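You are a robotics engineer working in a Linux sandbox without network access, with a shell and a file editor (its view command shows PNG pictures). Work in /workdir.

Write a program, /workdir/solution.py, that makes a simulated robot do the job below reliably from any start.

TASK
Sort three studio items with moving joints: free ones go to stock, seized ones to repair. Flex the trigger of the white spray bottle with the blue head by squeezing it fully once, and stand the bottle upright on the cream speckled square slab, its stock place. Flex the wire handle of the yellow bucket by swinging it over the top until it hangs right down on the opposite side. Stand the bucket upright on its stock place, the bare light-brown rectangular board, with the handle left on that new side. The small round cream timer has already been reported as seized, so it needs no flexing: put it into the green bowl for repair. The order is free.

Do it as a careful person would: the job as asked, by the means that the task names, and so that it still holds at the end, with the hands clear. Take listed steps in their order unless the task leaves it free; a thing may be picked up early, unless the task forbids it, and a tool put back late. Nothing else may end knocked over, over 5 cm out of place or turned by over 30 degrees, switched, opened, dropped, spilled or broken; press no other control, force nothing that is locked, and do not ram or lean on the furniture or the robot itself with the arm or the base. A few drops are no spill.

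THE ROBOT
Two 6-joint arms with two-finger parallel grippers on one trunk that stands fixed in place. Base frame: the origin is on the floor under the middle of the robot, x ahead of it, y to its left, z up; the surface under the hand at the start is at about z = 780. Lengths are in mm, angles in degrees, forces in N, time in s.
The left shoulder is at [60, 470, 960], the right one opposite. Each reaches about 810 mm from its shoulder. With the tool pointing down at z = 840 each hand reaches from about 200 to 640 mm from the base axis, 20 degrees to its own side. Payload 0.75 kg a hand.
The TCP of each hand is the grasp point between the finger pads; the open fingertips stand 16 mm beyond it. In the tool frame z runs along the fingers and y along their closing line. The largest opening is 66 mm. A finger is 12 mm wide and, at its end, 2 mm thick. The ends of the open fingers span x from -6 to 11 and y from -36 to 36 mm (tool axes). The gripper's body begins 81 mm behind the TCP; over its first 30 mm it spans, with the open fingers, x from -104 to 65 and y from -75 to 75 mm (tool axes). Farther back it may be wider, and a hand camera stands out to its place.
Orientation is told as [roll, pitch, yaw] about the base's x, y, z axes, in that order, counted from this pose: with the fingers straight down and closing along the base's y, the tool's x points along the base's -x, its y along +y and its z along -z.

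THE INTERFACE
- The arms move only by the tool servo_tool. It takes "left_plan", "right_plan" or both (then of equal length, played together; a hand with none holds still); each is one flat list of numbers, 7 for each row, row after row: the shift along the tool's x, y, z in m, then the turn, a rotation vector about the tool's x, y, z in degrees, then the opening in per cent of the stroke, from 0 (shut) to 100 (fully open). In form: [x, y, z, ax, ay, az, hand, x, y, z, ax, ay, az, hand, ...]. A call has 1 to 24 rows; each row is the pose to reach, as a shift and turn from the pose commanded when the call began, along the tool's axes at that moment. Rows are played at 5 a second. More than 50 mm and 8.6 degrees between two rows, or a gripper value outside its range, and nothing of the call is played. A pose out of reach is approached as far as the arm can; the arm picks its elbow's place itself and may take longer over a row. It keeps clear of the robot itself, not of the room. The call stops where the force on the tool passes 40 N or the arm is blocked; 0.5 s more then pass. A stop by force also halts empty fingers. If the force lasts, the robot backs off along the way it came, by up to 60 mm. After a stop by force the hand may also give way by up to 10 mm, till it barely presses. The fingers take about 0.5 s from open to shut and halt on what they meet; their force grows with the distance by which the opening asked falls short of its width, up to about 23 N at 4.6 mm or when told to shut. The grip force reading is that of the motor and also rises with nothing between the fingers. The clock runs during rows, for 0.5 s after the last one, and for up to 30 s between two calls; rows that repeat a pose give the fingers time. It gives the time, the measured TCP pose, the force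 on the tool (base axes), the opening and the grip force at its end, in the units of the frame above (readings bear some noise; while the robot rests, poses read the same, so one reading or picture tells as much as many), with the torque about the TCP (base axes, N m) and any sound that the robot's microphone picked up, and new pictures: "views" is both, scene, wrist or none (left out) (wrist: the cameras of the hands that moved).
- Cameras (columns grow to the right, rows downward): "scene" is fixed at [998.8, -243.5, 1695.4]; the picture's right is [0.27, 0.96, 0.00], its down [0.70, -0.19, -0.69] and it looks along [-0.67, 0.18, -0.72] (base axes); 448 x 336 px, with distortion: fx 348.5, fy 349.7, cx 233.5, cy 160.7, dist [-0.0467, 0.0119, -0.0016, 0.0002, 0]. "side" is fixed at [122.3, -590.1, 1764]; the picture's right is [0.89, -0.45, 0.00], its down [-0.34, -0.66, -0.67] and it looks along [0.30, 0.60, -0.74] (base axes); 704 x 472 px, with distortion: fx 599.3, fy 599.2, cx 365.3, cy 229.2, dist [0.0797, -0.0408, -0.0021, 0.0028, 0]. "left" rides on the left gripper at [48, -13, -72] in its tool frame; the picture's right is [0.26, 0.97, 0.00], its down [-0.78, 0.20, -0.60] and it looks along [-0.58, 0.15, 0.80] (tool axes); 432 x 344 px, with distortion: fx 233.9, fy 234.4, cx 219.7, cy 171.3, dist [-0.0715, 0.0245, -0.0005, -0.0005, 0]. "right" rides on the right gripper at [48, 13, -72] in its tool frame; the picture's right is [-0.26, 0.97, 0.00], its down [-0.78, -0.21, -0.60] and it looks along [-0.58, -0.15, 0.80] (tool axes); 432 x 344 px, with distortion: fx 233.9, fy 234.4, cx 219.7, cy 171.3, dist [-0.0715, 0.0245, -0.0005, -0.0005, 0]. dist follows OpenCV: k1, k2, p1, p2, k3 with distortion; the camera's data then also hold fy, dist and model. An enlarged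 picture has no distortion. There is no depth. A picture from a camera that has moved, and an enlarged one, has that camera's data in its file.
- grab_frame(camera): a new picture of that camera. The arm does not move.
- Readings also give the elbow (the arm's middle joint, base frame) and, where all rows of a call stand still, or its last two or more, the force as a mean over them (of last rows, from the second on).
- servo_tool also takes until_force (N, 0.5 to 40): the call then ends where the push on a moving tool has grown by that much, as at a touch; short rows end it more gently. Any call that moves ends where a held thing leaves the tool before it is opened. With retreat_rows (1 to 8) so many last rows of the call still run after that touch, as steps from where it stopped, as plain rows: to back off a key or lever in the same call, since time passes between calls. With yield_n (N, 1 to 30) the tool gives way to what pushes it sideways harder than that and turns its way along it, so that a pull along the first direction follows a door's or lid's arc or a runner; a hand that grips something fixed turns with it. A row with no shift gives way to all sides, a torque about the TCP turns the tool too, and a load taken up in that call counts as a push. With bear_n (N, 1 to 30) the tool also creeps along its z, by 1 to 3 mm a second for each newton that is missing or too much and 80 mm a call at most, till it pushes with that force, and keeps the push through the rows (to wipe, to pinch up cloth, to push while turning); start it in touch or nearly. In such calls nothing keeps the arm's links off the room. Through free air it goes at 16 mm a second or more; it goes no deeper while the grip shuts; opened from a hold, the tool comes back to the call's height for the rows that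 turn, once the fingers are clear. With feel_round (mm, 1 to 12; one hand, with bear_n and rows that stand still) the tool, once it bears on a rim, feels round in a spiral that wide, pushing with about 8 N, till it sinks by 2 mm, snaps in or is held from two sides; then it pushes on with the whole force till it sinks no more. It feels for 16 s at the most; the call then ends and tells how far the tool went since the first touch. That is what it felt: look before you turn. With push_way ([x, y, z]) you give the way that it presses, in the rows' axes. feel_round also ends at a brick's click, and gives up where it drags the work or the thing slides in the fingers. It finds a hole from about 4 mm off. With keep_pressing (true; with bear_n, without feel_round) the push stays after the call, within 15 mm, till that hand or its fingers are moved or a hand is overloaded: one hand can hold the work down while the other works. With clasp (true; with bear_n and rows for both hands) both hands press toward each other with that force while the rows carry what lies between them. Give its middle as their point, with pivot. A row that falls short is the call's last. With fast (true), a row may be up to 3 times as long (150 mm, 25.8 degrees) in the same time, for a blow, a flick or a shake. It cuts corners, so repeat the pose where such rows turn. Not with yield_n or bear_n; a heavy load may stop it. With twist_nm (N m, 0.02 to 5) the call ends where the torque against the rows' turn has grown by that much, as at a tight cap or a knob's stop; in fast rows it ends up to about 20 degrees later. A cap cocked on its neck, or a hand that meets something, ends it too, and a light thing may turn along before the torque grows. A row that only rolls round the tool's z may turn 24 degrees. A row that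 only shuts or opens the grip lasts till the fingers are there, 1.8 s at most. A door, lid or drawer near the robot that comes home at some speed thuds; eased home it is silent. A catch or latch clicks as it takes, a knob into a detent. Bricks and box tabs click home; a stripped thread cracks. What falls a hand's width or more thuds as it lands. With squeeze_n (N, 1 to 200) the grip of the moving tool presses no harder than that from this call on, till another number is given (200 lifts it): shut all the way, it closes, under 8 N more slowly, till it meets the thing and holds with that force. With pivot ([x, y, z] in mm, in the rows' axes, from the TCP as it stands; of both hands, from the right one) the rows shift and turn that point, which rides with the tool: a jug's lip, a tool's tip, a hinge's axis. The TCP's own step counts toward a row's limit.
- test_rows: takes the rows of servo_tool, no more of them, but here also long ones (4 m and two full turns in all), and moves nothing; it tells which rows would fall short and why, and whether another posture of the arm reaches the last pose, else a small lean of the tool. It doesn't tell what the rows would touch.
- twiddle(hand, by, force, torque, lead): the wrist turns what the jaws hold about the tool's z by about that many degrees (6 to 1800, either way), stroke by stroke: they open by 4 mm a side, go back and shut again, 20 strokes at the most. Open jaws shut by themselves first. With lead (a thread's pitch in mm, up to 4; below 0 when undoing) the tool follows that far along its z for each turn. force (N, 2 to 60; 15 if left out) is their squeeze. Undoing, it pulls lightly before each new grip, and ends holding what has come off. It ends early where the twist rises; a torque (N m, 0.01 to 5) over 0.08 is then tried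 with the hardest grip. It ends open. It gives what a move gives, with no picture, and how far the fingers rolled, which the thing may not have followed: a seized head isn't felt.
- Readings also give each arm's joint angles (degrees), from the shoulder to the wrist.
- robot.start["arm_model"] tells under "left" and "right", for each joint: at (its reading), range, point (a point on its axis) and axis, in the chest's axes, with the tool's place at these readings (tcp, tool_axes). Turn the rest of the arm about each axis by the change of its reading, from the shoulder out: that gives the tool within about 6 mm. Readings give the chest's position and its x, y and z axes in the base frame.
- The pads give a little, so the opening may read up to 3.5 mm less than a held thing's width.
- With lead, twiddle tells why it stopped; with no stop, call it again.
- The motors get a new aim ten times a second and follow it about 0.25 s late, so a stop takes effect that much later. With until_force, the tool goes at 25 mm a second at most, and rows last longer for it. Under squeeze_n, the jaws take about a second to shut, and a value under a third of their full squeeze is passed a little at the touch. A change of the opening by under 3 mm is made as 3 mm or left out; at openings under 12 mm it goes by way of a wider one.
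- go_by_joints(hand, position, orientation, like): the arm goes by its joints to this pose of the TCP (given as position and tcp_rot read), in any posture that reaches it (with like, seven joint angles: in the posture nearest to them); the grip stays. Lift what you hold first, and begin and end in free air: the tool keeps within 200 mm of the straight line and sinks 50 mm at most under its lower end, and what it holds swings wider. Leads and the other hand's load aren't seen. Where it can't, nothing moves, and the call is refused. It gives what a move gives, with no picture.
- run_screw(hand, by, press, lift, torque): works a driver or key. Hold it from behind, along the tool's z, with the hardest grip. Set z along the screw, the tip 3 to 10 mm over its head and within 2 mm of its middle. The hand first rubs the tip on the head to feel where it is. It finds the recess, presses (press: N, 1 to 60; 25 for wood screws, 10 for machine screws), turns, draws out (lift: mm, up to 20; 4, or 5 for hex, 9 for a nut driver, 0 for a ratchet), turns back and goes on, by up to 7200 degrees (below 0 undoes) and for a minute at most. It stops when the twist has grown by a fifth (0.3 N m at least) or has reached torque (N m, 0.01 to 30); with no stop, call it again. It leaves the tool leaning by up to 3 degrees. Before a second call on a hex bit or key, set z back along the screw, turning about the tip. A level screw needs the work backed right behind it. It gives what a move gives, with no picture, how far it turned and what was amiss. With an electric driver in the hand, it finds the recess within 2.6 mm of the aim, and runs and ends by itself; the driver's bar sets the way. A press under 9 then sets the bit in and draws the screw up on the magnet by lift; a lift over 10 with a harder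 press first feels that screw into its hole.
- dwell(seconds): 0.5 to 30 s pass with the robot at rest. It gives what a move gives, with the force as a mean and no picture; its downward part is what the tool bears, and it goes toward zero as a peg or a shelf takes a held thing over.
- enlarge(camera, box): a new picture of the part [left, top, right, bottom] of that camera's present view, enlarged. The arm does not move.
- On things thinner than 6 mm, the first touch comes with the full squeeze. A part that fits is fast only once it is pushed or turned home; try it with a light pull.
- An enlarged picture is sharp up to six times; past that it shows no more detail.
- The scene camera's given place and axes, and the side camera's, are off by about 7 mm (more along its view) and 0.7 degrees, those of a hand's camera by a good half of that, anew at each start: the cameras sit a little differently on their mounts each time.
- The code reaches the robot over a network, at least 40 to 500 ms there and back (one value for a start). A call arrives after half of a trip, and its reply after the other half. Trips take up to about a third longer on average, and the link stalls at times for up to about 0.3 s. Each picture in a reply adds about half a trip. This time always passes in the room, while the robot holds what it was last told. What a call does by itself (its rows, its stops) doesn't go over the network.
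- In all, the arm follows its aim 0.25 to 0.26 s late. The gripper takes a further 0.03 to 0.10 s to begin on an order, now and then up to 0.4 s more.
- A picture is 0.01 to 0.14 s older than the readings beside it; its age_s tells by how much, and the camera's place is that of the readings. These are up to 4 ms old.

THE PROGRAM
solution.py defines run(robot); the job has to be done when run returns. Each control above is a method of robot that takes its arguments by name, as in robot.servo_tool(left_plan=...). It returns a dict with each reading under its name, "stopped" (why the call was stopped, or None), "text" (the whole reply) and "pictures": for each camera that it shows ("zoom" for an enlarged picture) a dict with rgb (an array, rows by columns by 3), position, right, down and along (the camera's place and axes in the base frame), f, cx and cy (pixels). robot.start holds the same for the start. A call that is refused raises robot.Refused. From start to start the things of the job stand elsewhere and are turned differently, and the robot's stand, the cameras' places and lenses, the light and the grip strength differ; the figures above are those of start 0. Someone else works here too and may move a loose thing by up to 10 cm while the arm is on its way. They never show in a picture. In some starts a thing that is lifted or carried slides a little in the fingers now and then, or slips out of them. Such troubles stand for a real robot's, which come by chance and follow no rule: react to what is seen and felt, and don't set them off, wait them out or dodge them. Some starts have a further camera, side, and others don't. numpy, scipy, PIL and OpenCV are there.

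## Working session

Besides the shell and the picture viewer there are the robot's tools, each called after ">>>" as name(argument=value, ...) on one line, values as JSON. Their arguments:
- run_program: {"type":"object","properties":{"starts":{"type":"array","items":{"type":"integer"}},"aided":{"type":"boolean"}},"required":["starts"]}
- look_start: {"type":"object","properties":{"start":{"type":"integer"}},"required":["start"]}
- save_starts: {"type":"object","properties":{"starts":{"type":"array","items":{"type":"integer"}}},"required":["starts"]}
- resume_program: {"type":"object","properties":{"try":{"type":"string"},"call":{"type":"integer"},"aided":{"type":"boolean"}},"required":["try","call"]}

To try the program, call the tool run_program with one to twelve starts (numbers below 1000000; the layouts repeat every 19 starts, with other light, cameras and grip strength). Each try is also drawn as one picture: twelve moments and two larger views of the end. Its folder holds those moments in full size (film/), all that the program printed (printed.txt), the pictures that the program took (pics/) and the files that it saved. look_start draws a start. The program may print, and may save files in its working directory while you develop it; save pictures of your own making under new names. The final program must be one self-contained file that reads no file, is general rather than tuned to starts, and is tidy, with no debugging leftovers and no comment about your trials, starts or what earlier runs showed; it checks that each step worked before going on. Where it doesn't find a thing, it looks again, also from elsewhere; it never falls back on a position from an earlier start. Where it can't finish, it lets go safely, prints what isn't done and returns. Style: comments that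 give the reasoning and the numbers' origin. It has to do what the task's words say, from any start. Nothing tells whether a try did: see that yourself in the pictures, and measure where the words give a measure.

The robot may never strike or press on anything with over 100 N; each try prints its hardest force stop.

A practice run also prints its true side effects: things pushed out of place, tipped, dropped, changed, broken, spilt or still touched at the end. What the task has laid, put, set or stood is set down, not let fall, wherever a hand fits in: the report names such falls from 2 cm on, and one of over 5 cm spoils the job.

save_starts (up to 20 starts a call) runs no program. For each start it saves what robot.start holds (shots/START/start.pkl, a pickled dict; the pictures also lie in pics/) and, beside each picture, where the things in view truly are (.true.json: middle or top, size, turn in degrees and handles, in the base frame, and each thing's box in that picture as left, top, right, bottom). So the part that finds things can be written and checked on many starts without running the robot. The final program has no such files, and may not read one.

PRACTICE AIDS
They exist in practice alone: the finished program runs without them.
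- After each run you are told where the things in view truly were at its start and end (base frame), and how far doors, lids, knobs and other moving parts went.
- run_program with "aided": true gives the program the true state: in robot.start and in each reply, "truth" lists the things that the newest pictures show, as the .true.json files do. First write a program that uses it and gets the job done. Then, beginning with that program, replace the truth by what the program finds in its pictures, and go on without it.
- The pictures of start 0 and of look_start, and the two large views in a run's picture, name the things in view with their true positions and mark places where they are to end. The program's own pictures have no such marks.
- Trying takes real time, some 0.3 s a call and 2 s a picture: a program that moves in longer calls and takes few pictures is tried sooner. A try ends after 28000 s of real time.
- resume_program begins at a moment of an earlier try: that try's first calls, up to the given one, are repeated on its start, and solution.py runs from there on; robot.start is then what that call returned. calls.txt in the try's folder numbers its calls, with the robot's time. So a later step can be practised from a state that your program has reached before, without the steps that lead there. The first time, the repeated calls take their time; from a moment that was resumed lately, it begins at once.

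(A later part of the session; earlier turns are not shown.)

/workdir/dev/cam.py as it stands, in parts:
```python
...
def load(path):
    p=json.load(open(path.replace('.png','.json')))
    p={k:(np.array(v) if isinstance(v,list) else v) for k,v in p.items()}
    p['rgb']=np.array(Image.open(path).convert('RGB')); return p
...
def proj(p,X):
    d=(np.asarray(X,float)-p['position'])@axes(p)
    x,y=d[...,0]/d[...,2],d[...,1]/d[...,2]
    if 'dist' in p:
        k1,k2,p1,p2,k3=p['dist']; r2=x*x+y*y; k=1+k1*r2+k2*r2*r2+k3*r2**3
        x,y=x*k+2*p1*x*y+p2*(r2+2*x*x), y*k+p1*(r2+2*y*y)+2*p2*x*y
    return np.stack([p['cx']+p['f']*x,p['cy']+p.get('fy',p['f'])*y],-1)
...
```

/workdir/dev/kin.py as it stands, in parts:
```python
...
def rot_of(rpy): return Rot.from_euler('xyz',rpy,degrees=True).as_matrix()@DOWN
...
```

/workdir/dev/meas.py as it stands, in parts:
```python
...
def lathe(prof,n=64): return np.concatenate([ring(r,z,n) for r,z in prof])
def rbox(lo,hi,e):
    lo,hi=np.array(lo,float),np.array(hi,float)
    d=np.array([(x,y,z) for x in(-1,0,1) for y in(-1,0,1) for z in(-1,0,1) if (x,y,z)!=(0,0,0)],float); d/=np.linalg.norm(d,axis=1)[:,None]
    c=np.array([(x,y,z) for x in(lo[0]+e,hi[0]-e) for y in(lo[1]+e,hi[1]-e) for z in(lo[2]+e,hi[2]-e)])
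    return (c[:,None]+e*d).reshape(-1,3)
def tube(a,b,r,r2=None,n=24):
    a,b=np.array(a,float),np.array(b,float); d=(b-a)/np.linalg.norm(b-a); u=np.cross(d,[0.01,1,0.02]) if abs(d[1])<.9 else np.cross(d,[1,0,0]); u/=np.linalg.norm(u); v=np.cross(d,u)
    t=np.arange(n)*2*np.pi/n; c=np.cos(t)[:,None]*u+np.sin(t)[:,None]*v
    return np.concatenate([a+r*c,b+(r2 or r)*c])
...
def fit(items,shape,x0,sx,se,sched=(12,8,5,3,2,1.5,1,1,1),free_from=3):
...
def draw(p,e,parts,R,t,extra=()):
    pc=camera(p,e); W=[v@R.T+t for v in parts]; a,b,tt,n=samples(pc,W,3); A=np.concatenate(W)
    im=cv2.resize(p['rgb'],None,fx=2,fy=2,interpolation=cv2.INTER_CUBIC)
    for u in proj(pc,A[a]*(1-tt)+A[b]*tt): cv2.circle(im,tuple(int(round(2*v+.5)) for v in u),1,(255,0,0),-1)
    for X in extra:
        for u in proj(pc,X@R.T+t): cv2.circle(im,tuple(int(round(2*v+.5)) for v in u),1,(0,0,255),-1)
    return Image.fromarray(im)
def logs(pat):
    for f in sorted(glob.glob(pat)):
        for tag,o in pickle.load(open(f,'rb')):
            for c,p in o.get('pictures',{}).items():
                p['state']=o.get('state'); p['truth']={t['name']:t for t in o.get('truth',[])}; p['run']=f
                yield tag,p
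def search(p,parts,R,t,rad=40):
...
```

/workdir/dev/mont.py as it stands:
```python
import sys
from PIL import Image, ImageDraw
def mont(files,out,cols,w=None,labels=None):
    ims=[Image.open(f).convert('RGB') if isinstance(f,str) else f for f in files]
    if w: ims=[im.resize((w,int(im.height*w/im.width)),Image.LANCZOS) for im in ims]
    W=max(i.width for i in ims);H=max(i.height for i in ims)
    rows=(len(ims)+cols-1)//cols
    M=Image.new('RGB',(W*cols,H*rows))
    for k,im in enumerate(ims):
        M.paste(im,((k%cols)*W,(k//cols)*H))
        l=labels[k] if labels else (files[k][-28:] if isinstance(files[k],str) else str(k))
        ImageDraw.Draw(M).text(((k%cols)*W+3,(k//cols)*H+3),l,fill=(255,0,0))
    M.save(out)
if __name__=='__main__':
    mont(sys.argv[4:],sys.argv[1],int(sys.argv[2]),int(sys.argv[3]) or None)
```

View /workdir/dev/m.png

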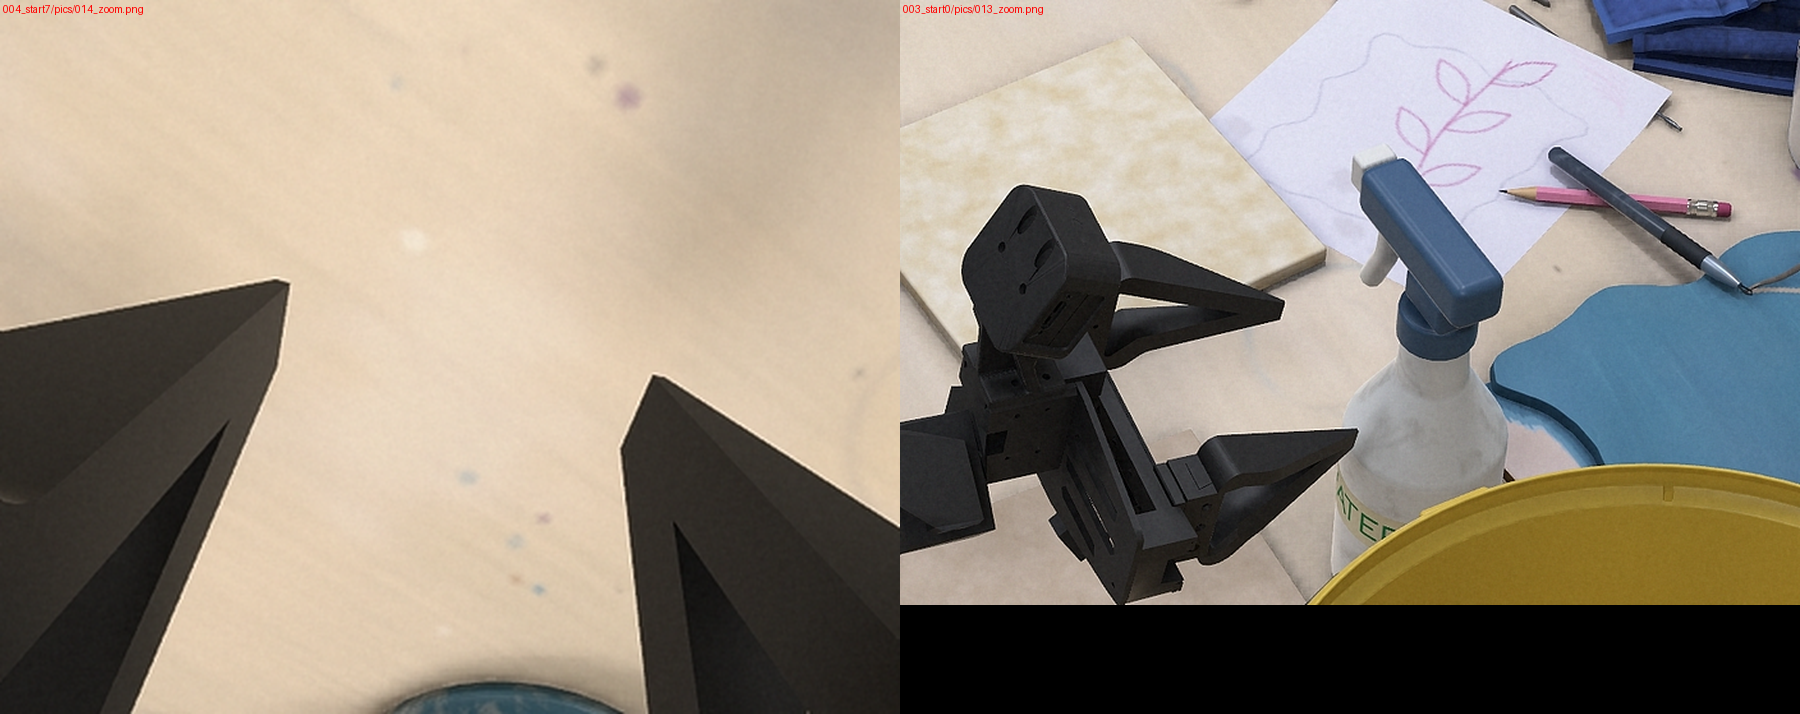

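```bash
cd /workdir/dev; cat > m_fing.py <<'E'
from meas import *
import meas
def intool(p,h,st):
    P=np.array(st[h+'_position']); R=rot_of(st[h+'_tcp_rot']); q=dict(p)
    q['position']=R.T@(p['position']-P)
    for k in('right','down','along'): q[k]=R.T@p[k]
    return q
def fing(x,g=66.):
    # tip x0,x1, thickness; 30 mm back: x0,x1 (inner), thickness, outer x1
    out=[]
    for s in(-1,1):
        out.append(np.array([(x[0],s*g/2,16),(x[1],s*g/2,16),(x[1],s*(g/2+x[2]),16),(x[0],s*(g/2+x[2]),16),(x[3],s*g/2,-14),(x[4],s*g/2,-14),(x[4],s*(g/2+x[5]),-14),(x[3],s*(g/2+x[5]),-14)]))
    return out
old=meas.samples
def samples2(p,parts,step=2):
    a,b,t,n=old(p,parts,2); A=np.concatenate(parts); z=(A[a]*(1-t)+A[b]*t)[:,2]; k=z>-12
    return a[k],b[k],t[k],n[k]
meas.samples=samples2
items=[]
for i in range(19):
    s=pickle.load(open(f'../shots/{i}/start.pkl','rb'))
    for h in SH:
        q=intool(s['pictures'][h],h,s); items.append((q,np.eye(3),np.zeros(3)))
x0=[-2,7.7,1.5,-10,17,8]
for q,R,t in items: search(q,fing(x0),R,t,20)
x,E,st=fit(items,fing,x0,[3,3,1,5,5,5],[2.5,2.5,2.5,.3,.3,.3],(8,6,5,4,4,3,3,3,2,2,2,1.5,1.5,1,1,1,1,1,1,1))
E=np.array(E); print(x,st.min()); print(E[0::2].mean(0),E[1::2].mean(0),E.std(0),np.abs(E).max(0))
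for h in (0,1): print(np.mean([it[0]['position'] for it in items[h::2]],0),[np.mean([it[0][k] for it in items[h::2]],0).round(4).tolist() for k in('right','down','along')])
ims=[draw(items[k][0],E[k],fing(x),*items[k][1:]).crop((150,150,750,500)) for k in (0,1,7)]
meas.samples=old
def spray(x):
    return [rbox((x[0],-x[2],x[3]),(x[1],x[2],204),3),rbox((-x[4],-x[5],x[6]),(x[20],x[5],x[3]+4),2),lathe([(x[7],x[8]),(x[7],x[6])],32),
      rbox((x[1]-3,-x[9],x[21]-x[9]),(x[22],x[9],x[21]+x[9]),1.5),lathe([(x[10],x[11]),(x[10],x[8]+2)],32),lathe([(x[12]-4,0),(x[12],5),(x[12],x[13]),(x[12]-3,x[13]+8),(x[10]+1,x[11])]),
      tube((x[14],0,186),(x[15],0,x[16]),x[19]),tube((x[15],0,x[16]),(x[17],0,x[18]),x[19])]
x0=[-27,49,11,183,15,10,168,15.7,153,7.6,13.9,130,34,94,38,40,161,50,138,4.8,12,193.5,59]
items=[]
for tag,p in logs('../runs/004*/log.pkl'):
    if tag.endswith('sprayer'):
        t=p['truth']['water sprayer']; c=np.array(t['centre']); c[2]=780; R=rz(t['yaw']+180); c-=R[:,0]*13
        p['pivot']=c; search(p,spray(np.array(x0,float)),R,c); items.append((p,R,c))
for n in ('010_zoom','016_zoom','017_zoom','011_zoom','013_zoom'):
    p=load('../runs/003_start0/pics/%s.png'%n); c=np.array([570,50,780.]); p['pivot']=c+[0,0,180]
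    if n[:3] not in('011','013'): p['se']=[20,20,20,3,3,3]
    search(p,spray(np.array(x0,float))[:4],rz(90),c,80); items.append((p,rz(90),c))
x,E,st=fit(items,spray,x0,[3]*12+[.2,8]+[3]*9,[10,10,10,.7,.7,.7],(8,6,5,4,3,3,2,2,1.5,1.5,1,1,1,1)); print(x,st)
def buck(x):
    r=x[0]; c=np.array([-r*np.sin(np.radians(93)),0,245+r*np.cos(np.radians(93))]); y=np.array([0,1.,0])
    return [lathe([(101,0),(104.3,4),(132.7,255)],128),lathe([(138,258),(138,265)],128),np.concatenate([tube(c-x[1]*y,c+x[1]*y,x[2]),tube(c-x[4]*y,c+x[4]*y,x[3])])]
def samples3(p,parts,step=4):
    a,b,t,n=old(p,parts[:2],step); a2,b2,t2,n2=old(p,parts[2:],2); o=len(parts[0])+len(parts[1])
    return np.r_[a,a2+o],np.r_[b,b2+o],np.r_[t,t2],np.r_[n,n2]
meas.samples=samples3
items=[]; x0=[146,48,8.5,10.5,15]
for f,c in (('003_start0/pics/024_right',[480,-240,780.]),('003_start0/pics/022_right',[480,-240,780.]),('003_start0/pics/026_zoom',[480,-240,780.]),('003_start0/pics/028_zoom',[480,-240,780.]),('002_start4/pics/004_zoom',[480,-290,780.]),('002_start4/pics/003_zoom',[480,-290,780.]),('004_start7/pics/007_zoom',[530,-340,780.])):
    p=load('../runs/%s.png'%f); c=np.array(c); p['pivot']=c+[-146,0,237]
    if p['position'][2]<1400: p['se']=[20,20,20,3,3,3]
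    search(p,buck(np.array(x0,float)),np.eye(3),c,50); items.append((p,np.eye(3),c))
x,E,st=fit(items,buck,x0,[.5,5,3,3,8],[10,10,10,.7,.7,.7],(14,12,10,8,8,6,5,4,3,3,2,2,1.5,1.5,1,1,1,1)); print(x,st); print(np.array(E)[:3])
ims+=[draw(items[k][0],E[k],buck(x),*items[k][1:]) for k in (0,2,4)]
mont(ims,'m.png',3,620)
E
python3 m_fing.py
```

```text
[ 1.01 10.45 -1.47 -6.89 17.53  9.77] 0.5478168056180516
[ 0.52  1.81  2.74  0.24  0.01 -0.13] [-0.78 -1.06  4.02 -0.2   0.05 -0.02] [2.89 2.56 2.97 0.29 0.16 0.27] [6.34 7.75 9.65 0.53 0.4  0.89]
[ 48.2  -12.7  -71.47] [[0.2557, 0.9667, 0.0003], [-0.7757, 0.2054, -0.5967], [-0.5769, 0.1524, 0.8024]]
[ 48.28  12.71 -72.42] [[-0.2562, 0.9666, -0.0001], [-0.7757, -0.2057, -0.5966], [-0.5767, -0.1528, 0.8026]]
[-27.41  48.79  10.28 182.94  15.65   9.62 167.74  15.7  153.51   7.78  13.87 130.47  33.9   93.84  37.69  39.85 160.82  49.92 138.49   4.85  11.66 194.47  59.75] [0.64 0.75 0.75 0.73 0.63 0.7  0.73 0.75 0.66]
[146.45  43.79   7.61  10.06  27.2 ] [0.42 0.54 0.46 0.69 0.65 0.6  0.63]
[[-10.5  -10.23 -15.21  -0.05  -4.54  -1.  ]
 [ -8.72  -3.18  -3.11   3.05  -0.31  -0.42]
 [ -7.44 -11.23 -15.85   0.87  -1.17  -0.55]]
```

View /workdir/dev/m.png

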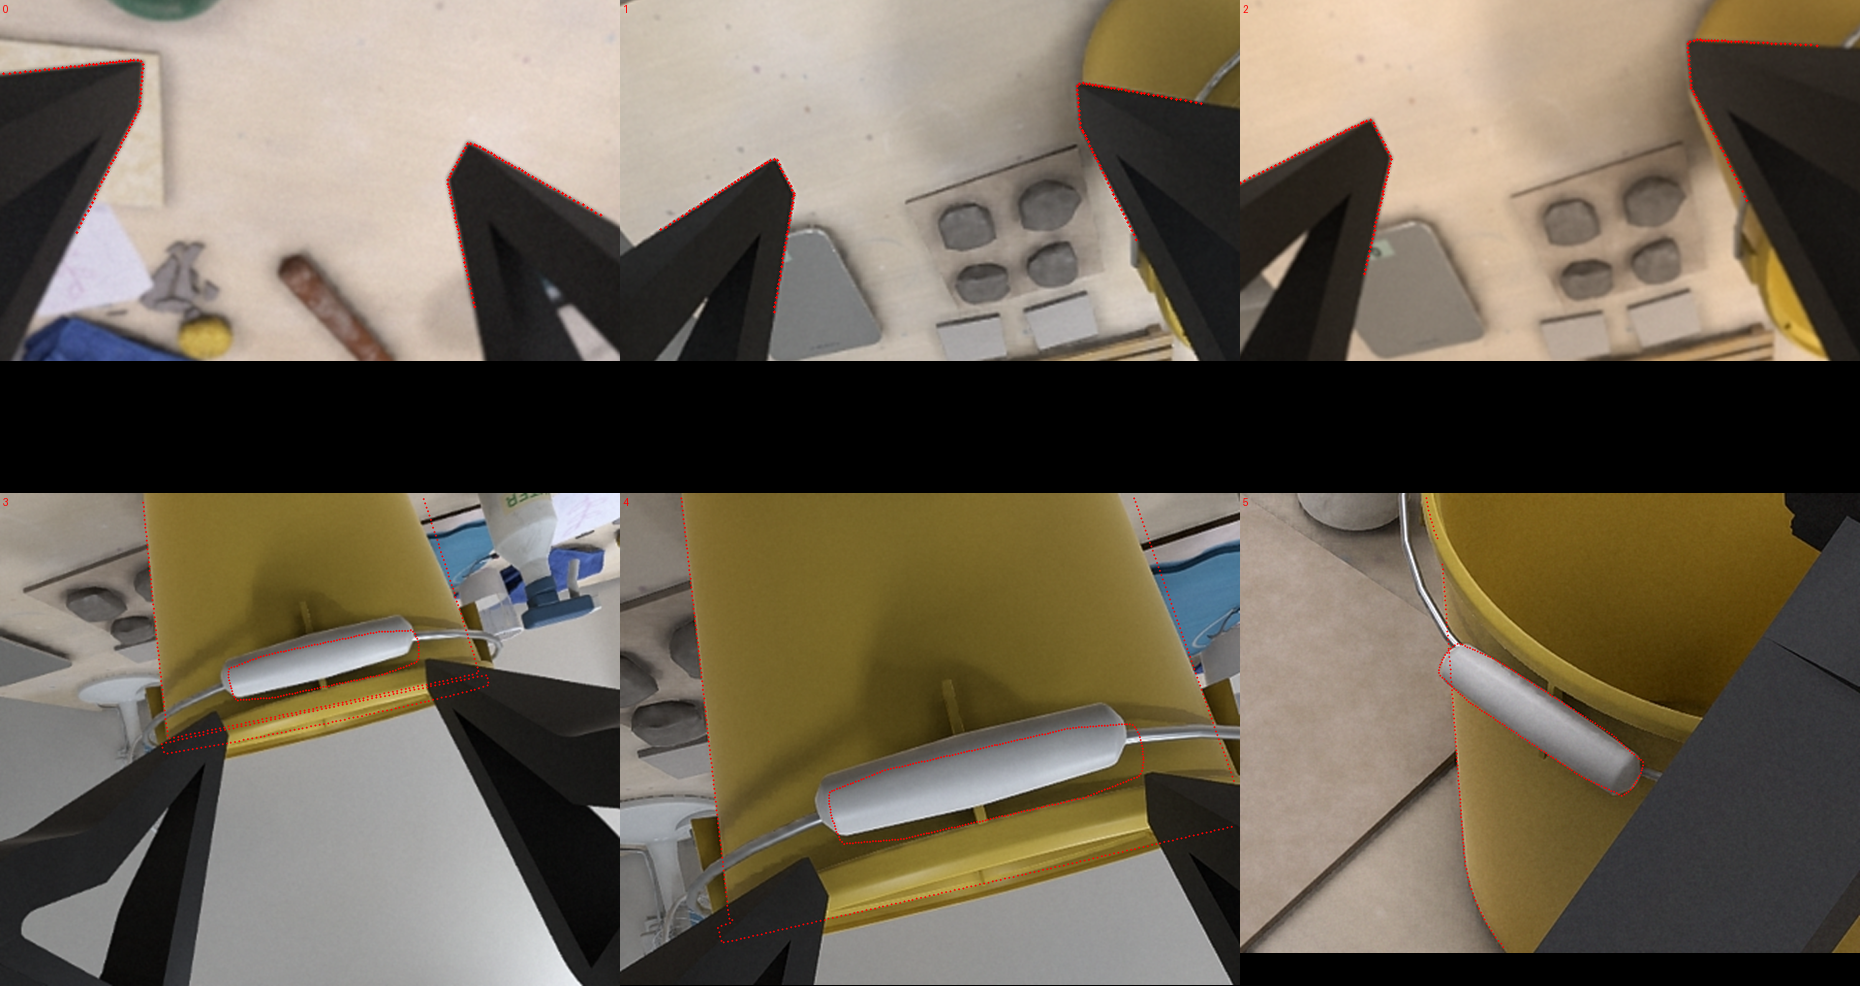

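```bash
cd /workdir/dev; sed -i 's/x,E,st=fit(items,fing,x0,\[3,3,1,5,5,5\]/x,E,st=fit(items,fing,x0,[3,3,.001,5,5,5]/' m_fing.py; python3 m_fing.py | head -2; cat > col2.py <<'E'
from meas import *
def chroma(p,sig=.8):
    l=np.log(cv2.GaussianBlur(p['rgb'].astype(np.float32),(0,0),sig)+4)
    return np.dstack([l.mean(-1),l[...,0]-l[...,1],(l[...,0]+l[...,1])/2-l[...,2]])
def at(p,c,X):
    uv=proj(p,X).round().astype(int); H,W=c.shape[:2]
    ok=(uv[:,0]>=0)&(uv[:,0]<W)&(uv[:,1]>=0)&(uv[:,1]<H); return c[uv[ok,1],uv[ok,0]]
def disc(c,r): 
    g=np.random.RandomState(0).uniform(-1,1,(400,2)); g=g[np.hypot(*g.T)<1]*r; return np.c_[g,np.zeros(len(g))]+c
S={}; refs=[]
for i in range(19):
  for cam in('scene','side'):
    p=load(f'../shots/{i}/pics/000_{cam}.png'); c=chroma(p)
    th={t['name']:t for t in json.load(open(f'../shots/{i}/pics/000_{cam}.true.json'))['things']}
    X=np.stack(np.meshgrid(np.arange(280,700,10.),np.arange(-600,700,10.),[780.]),-1).reshape(-1,3)
    v=at(p,c,X); v=v[v[:,0]>np.median(v[:,0])]; ref=np.median(v,0); refs.append(ref); d=c-ref
    def add(n,v,sel=None):
        v=v[v[:,0]>-1.2] if n!='head' else v
        if len(v)<10: return
        if sel is not None: k=sel(v); v=v[np.argsort(-k)[:max(3,len(v)//4)]]
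        S.setdefault(n,[]).append(np.median(v,0))
    C=lambda n,z: np.array(th[n]['centre'][:2]+[z],float)
    if 'kitchen timer' in th: add('timer',at(p,d,disc(C('kitchen timer',838),35)),lambda v:v[:,2]-2*v[:,1])
    if 'kiln shelf' in th: add('slab',at(p,d,disc(C('kiln shelf',790),70)))
    if 'spare board' in th: add('board',at(p,d,disc(C('spare board',787),100))); add('teal',at(p,d,disc(C('spare board',796)+[378,-16,0],60)))
    if 'scrap bowl' in th: add('bowl',at(p,d,disc(C('scrap bowl',830),50)))
    if 'reclaim bucket' in th: add('bucket',at(p,d,disc(C('reclaim bucket',1045),110)))
    if 'water sprayer' in th:
        add('head',at(p,d,disc(C('water sprayer',974),25)),lambda v:-v[:,2]+3*v[:,1]*0-v[:,0]*.5); add('body',at(p,d,disc(C('water sprayer',860)-[0,13,0],15)))
print('ref',np.percentile(refs,[0,50,100],axis=0).T.tolist())
for n,v in S.items(): print(n,len(v),*np.percentile(v,[5,25,50,75,95],axis=0).T)
E
python3 col2.py; python3 - <<'E'
import pickle
for i,(tag,o) in enumerate(pickle.load(open('/workdir/runs/004_start3/log.pkl','rb'))):
    t={t['name']:t for t in o.get('truth',[])}
    if i>28: print(i,tag,o.get('time'),o.get('left_position'),t.get('kitchen timer',{}).get('centre'), list(o.keys()) if i==30 else '')
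E
```

```text
[-1.18  8.74  1.5  -6.34 16.61  8.56] 0.5660099553157214
[ 0.59  2.02 -1.24  0.57 -0.01 -0.08] [-0.7  -1.26  0.11 -0.55 -0.01 -0.07] [2.84 2.65 3.08 0.6  0.23 0.27] [6.34 7.83 6.81 0.95 0.71 0.87]
ref [[5.056950092315674, 5.329380750656128, 5.53214168548584], [-0.0016074180603027344, 0.07530665397644043, 0.1290299892425537], [-0.01843404769897461, 0.11883211135864258, 0.207383394241333]]
timer 38 [-0.01  0.02  0.05  0.11  0.17] [-0.07 -0.04 -0.04 -0.03 -0.02] [-0.05 -0.02 -0.01  0.    0.01]
slab 38 [-0.02  0.01  0.02  0.04  0.13] [-0.03 -0.02 -0.01 -0.01 -0.01] [-0.01  0.    0.01  0.01  0.02]
board 38 [-0.31 -0.19 -0.17 -0.13 -0.06] [0.02 0.03 0.03 0.04 0.07] [0.02 0.02 0.03 0.04 0.06]
teal 38 [-0.72 -0.59 -0.55 -0.52 -0.45] [-0.48 -0.47 -0.46 -0.44  0.14] [-0.53 -0.52 -0.5  -0.48  0.96]
bowl 38 [-0.74 -0.64 -0.59 -0.55 -0.45] [-0.31 -0.3  -0.28 -0.27 -0.22] [-0.11 -0.11 -0.1  -0.1  -0.07]
bucket 38 [-1.03 -0.94 -0.86 -0.78 -0.7 ] [0.14 0.15 0.17 0.18 0.19] [1.05 1.09 1.14 1.2  1.25]
head 38 [-1.27 -1.13 -1.06 -0.94 -0.63] [-0.36 -0.33 -0.31 -0.28 -0.25] [-0.52 -0.5  -0.48 -0.45 -0.4 ]
body 37 [-0.33 -0.28 -0.21 -0.12 -0.03] [-0.08 -0.06 -0.06 -0.05 -0.02] [-0.14 -0.12 -0.09 -0.08 -0.05]
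29 look left cal None None [402.0, 219.0, 797.0] 
30 servo 33.5 [437.6, 217.1, 1096.2] [402.0, 219.0, 797.0] ['stopped', 'text', 'time', 'left_position', 'left_tcp_rot', 'left_wrist_force', 'left_mean force', 'left_moment', 'left_finger_gap', 'left_finger_force', 'left_joint angles', 'left_elbow', 'right_position', 'right_tcp_rot', 'right_wrist_force', 'right_mean force', 'right_moment', 'right_finger_gap', 'right_finger_force', 'right_joint angles', 'right_elbow', "left joints allow a turn about the tool's z of", 'chest position', 'chest axes', 'truth', 'pictures']
31 look left cal None None [402.0, 219.0, 797.0] 
32 servo 36.2 [522.2, 334.7, 1000.3] [402.0, 219.0, 797.0] 
33 look left cal None None [402.0, 219.0, 797.0] 
34 servo 38.4 [491.7, 335.1, 887.7] [402.0, 219.0, 797.0] 
35 look left cal None None [402.0, 219.0, 797.0] 
36 servo 40.4 [492.1, 334.3, 949.0] [402.0, 219.0, 797.0] 
37 look left cal None None [402.0, 219.0, 797.0] 
38 servo 42.7 [453.5, 394.8, 1048.2] [402.0, 219.0, 797.0] 
39 look left cal None None [402.0, 219.0, 797.0] 
40 servo 45.5 [402.2, 221.0, 998.2] [402.0, 219.0, 797.0] 
41 look left timer None None [402.0, 219.0, 797.0] 
42 servo 47.5 [404.0, 218.6, 922.9] [402.0, 219.0, 797.0] 
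43 look left timer None None [402.0, 219.0, 797.0] 
44 servo 49.0 [403.6, 218.8, 878.5] [363.0, 277.0, 797.0] 
45 look left timer None None [347.0, 301.0, 797.0] 
46 zoom left timer None None [347.0, 301.0, 797.0] 
47 servo 51.4 [404.0, 218.3, 983.8] [347.0, 301.0, 797.0] 
48 servo 54.8 [302.9, 469.2, 1155.1] [347.0, 301.0, 797.0] 
```

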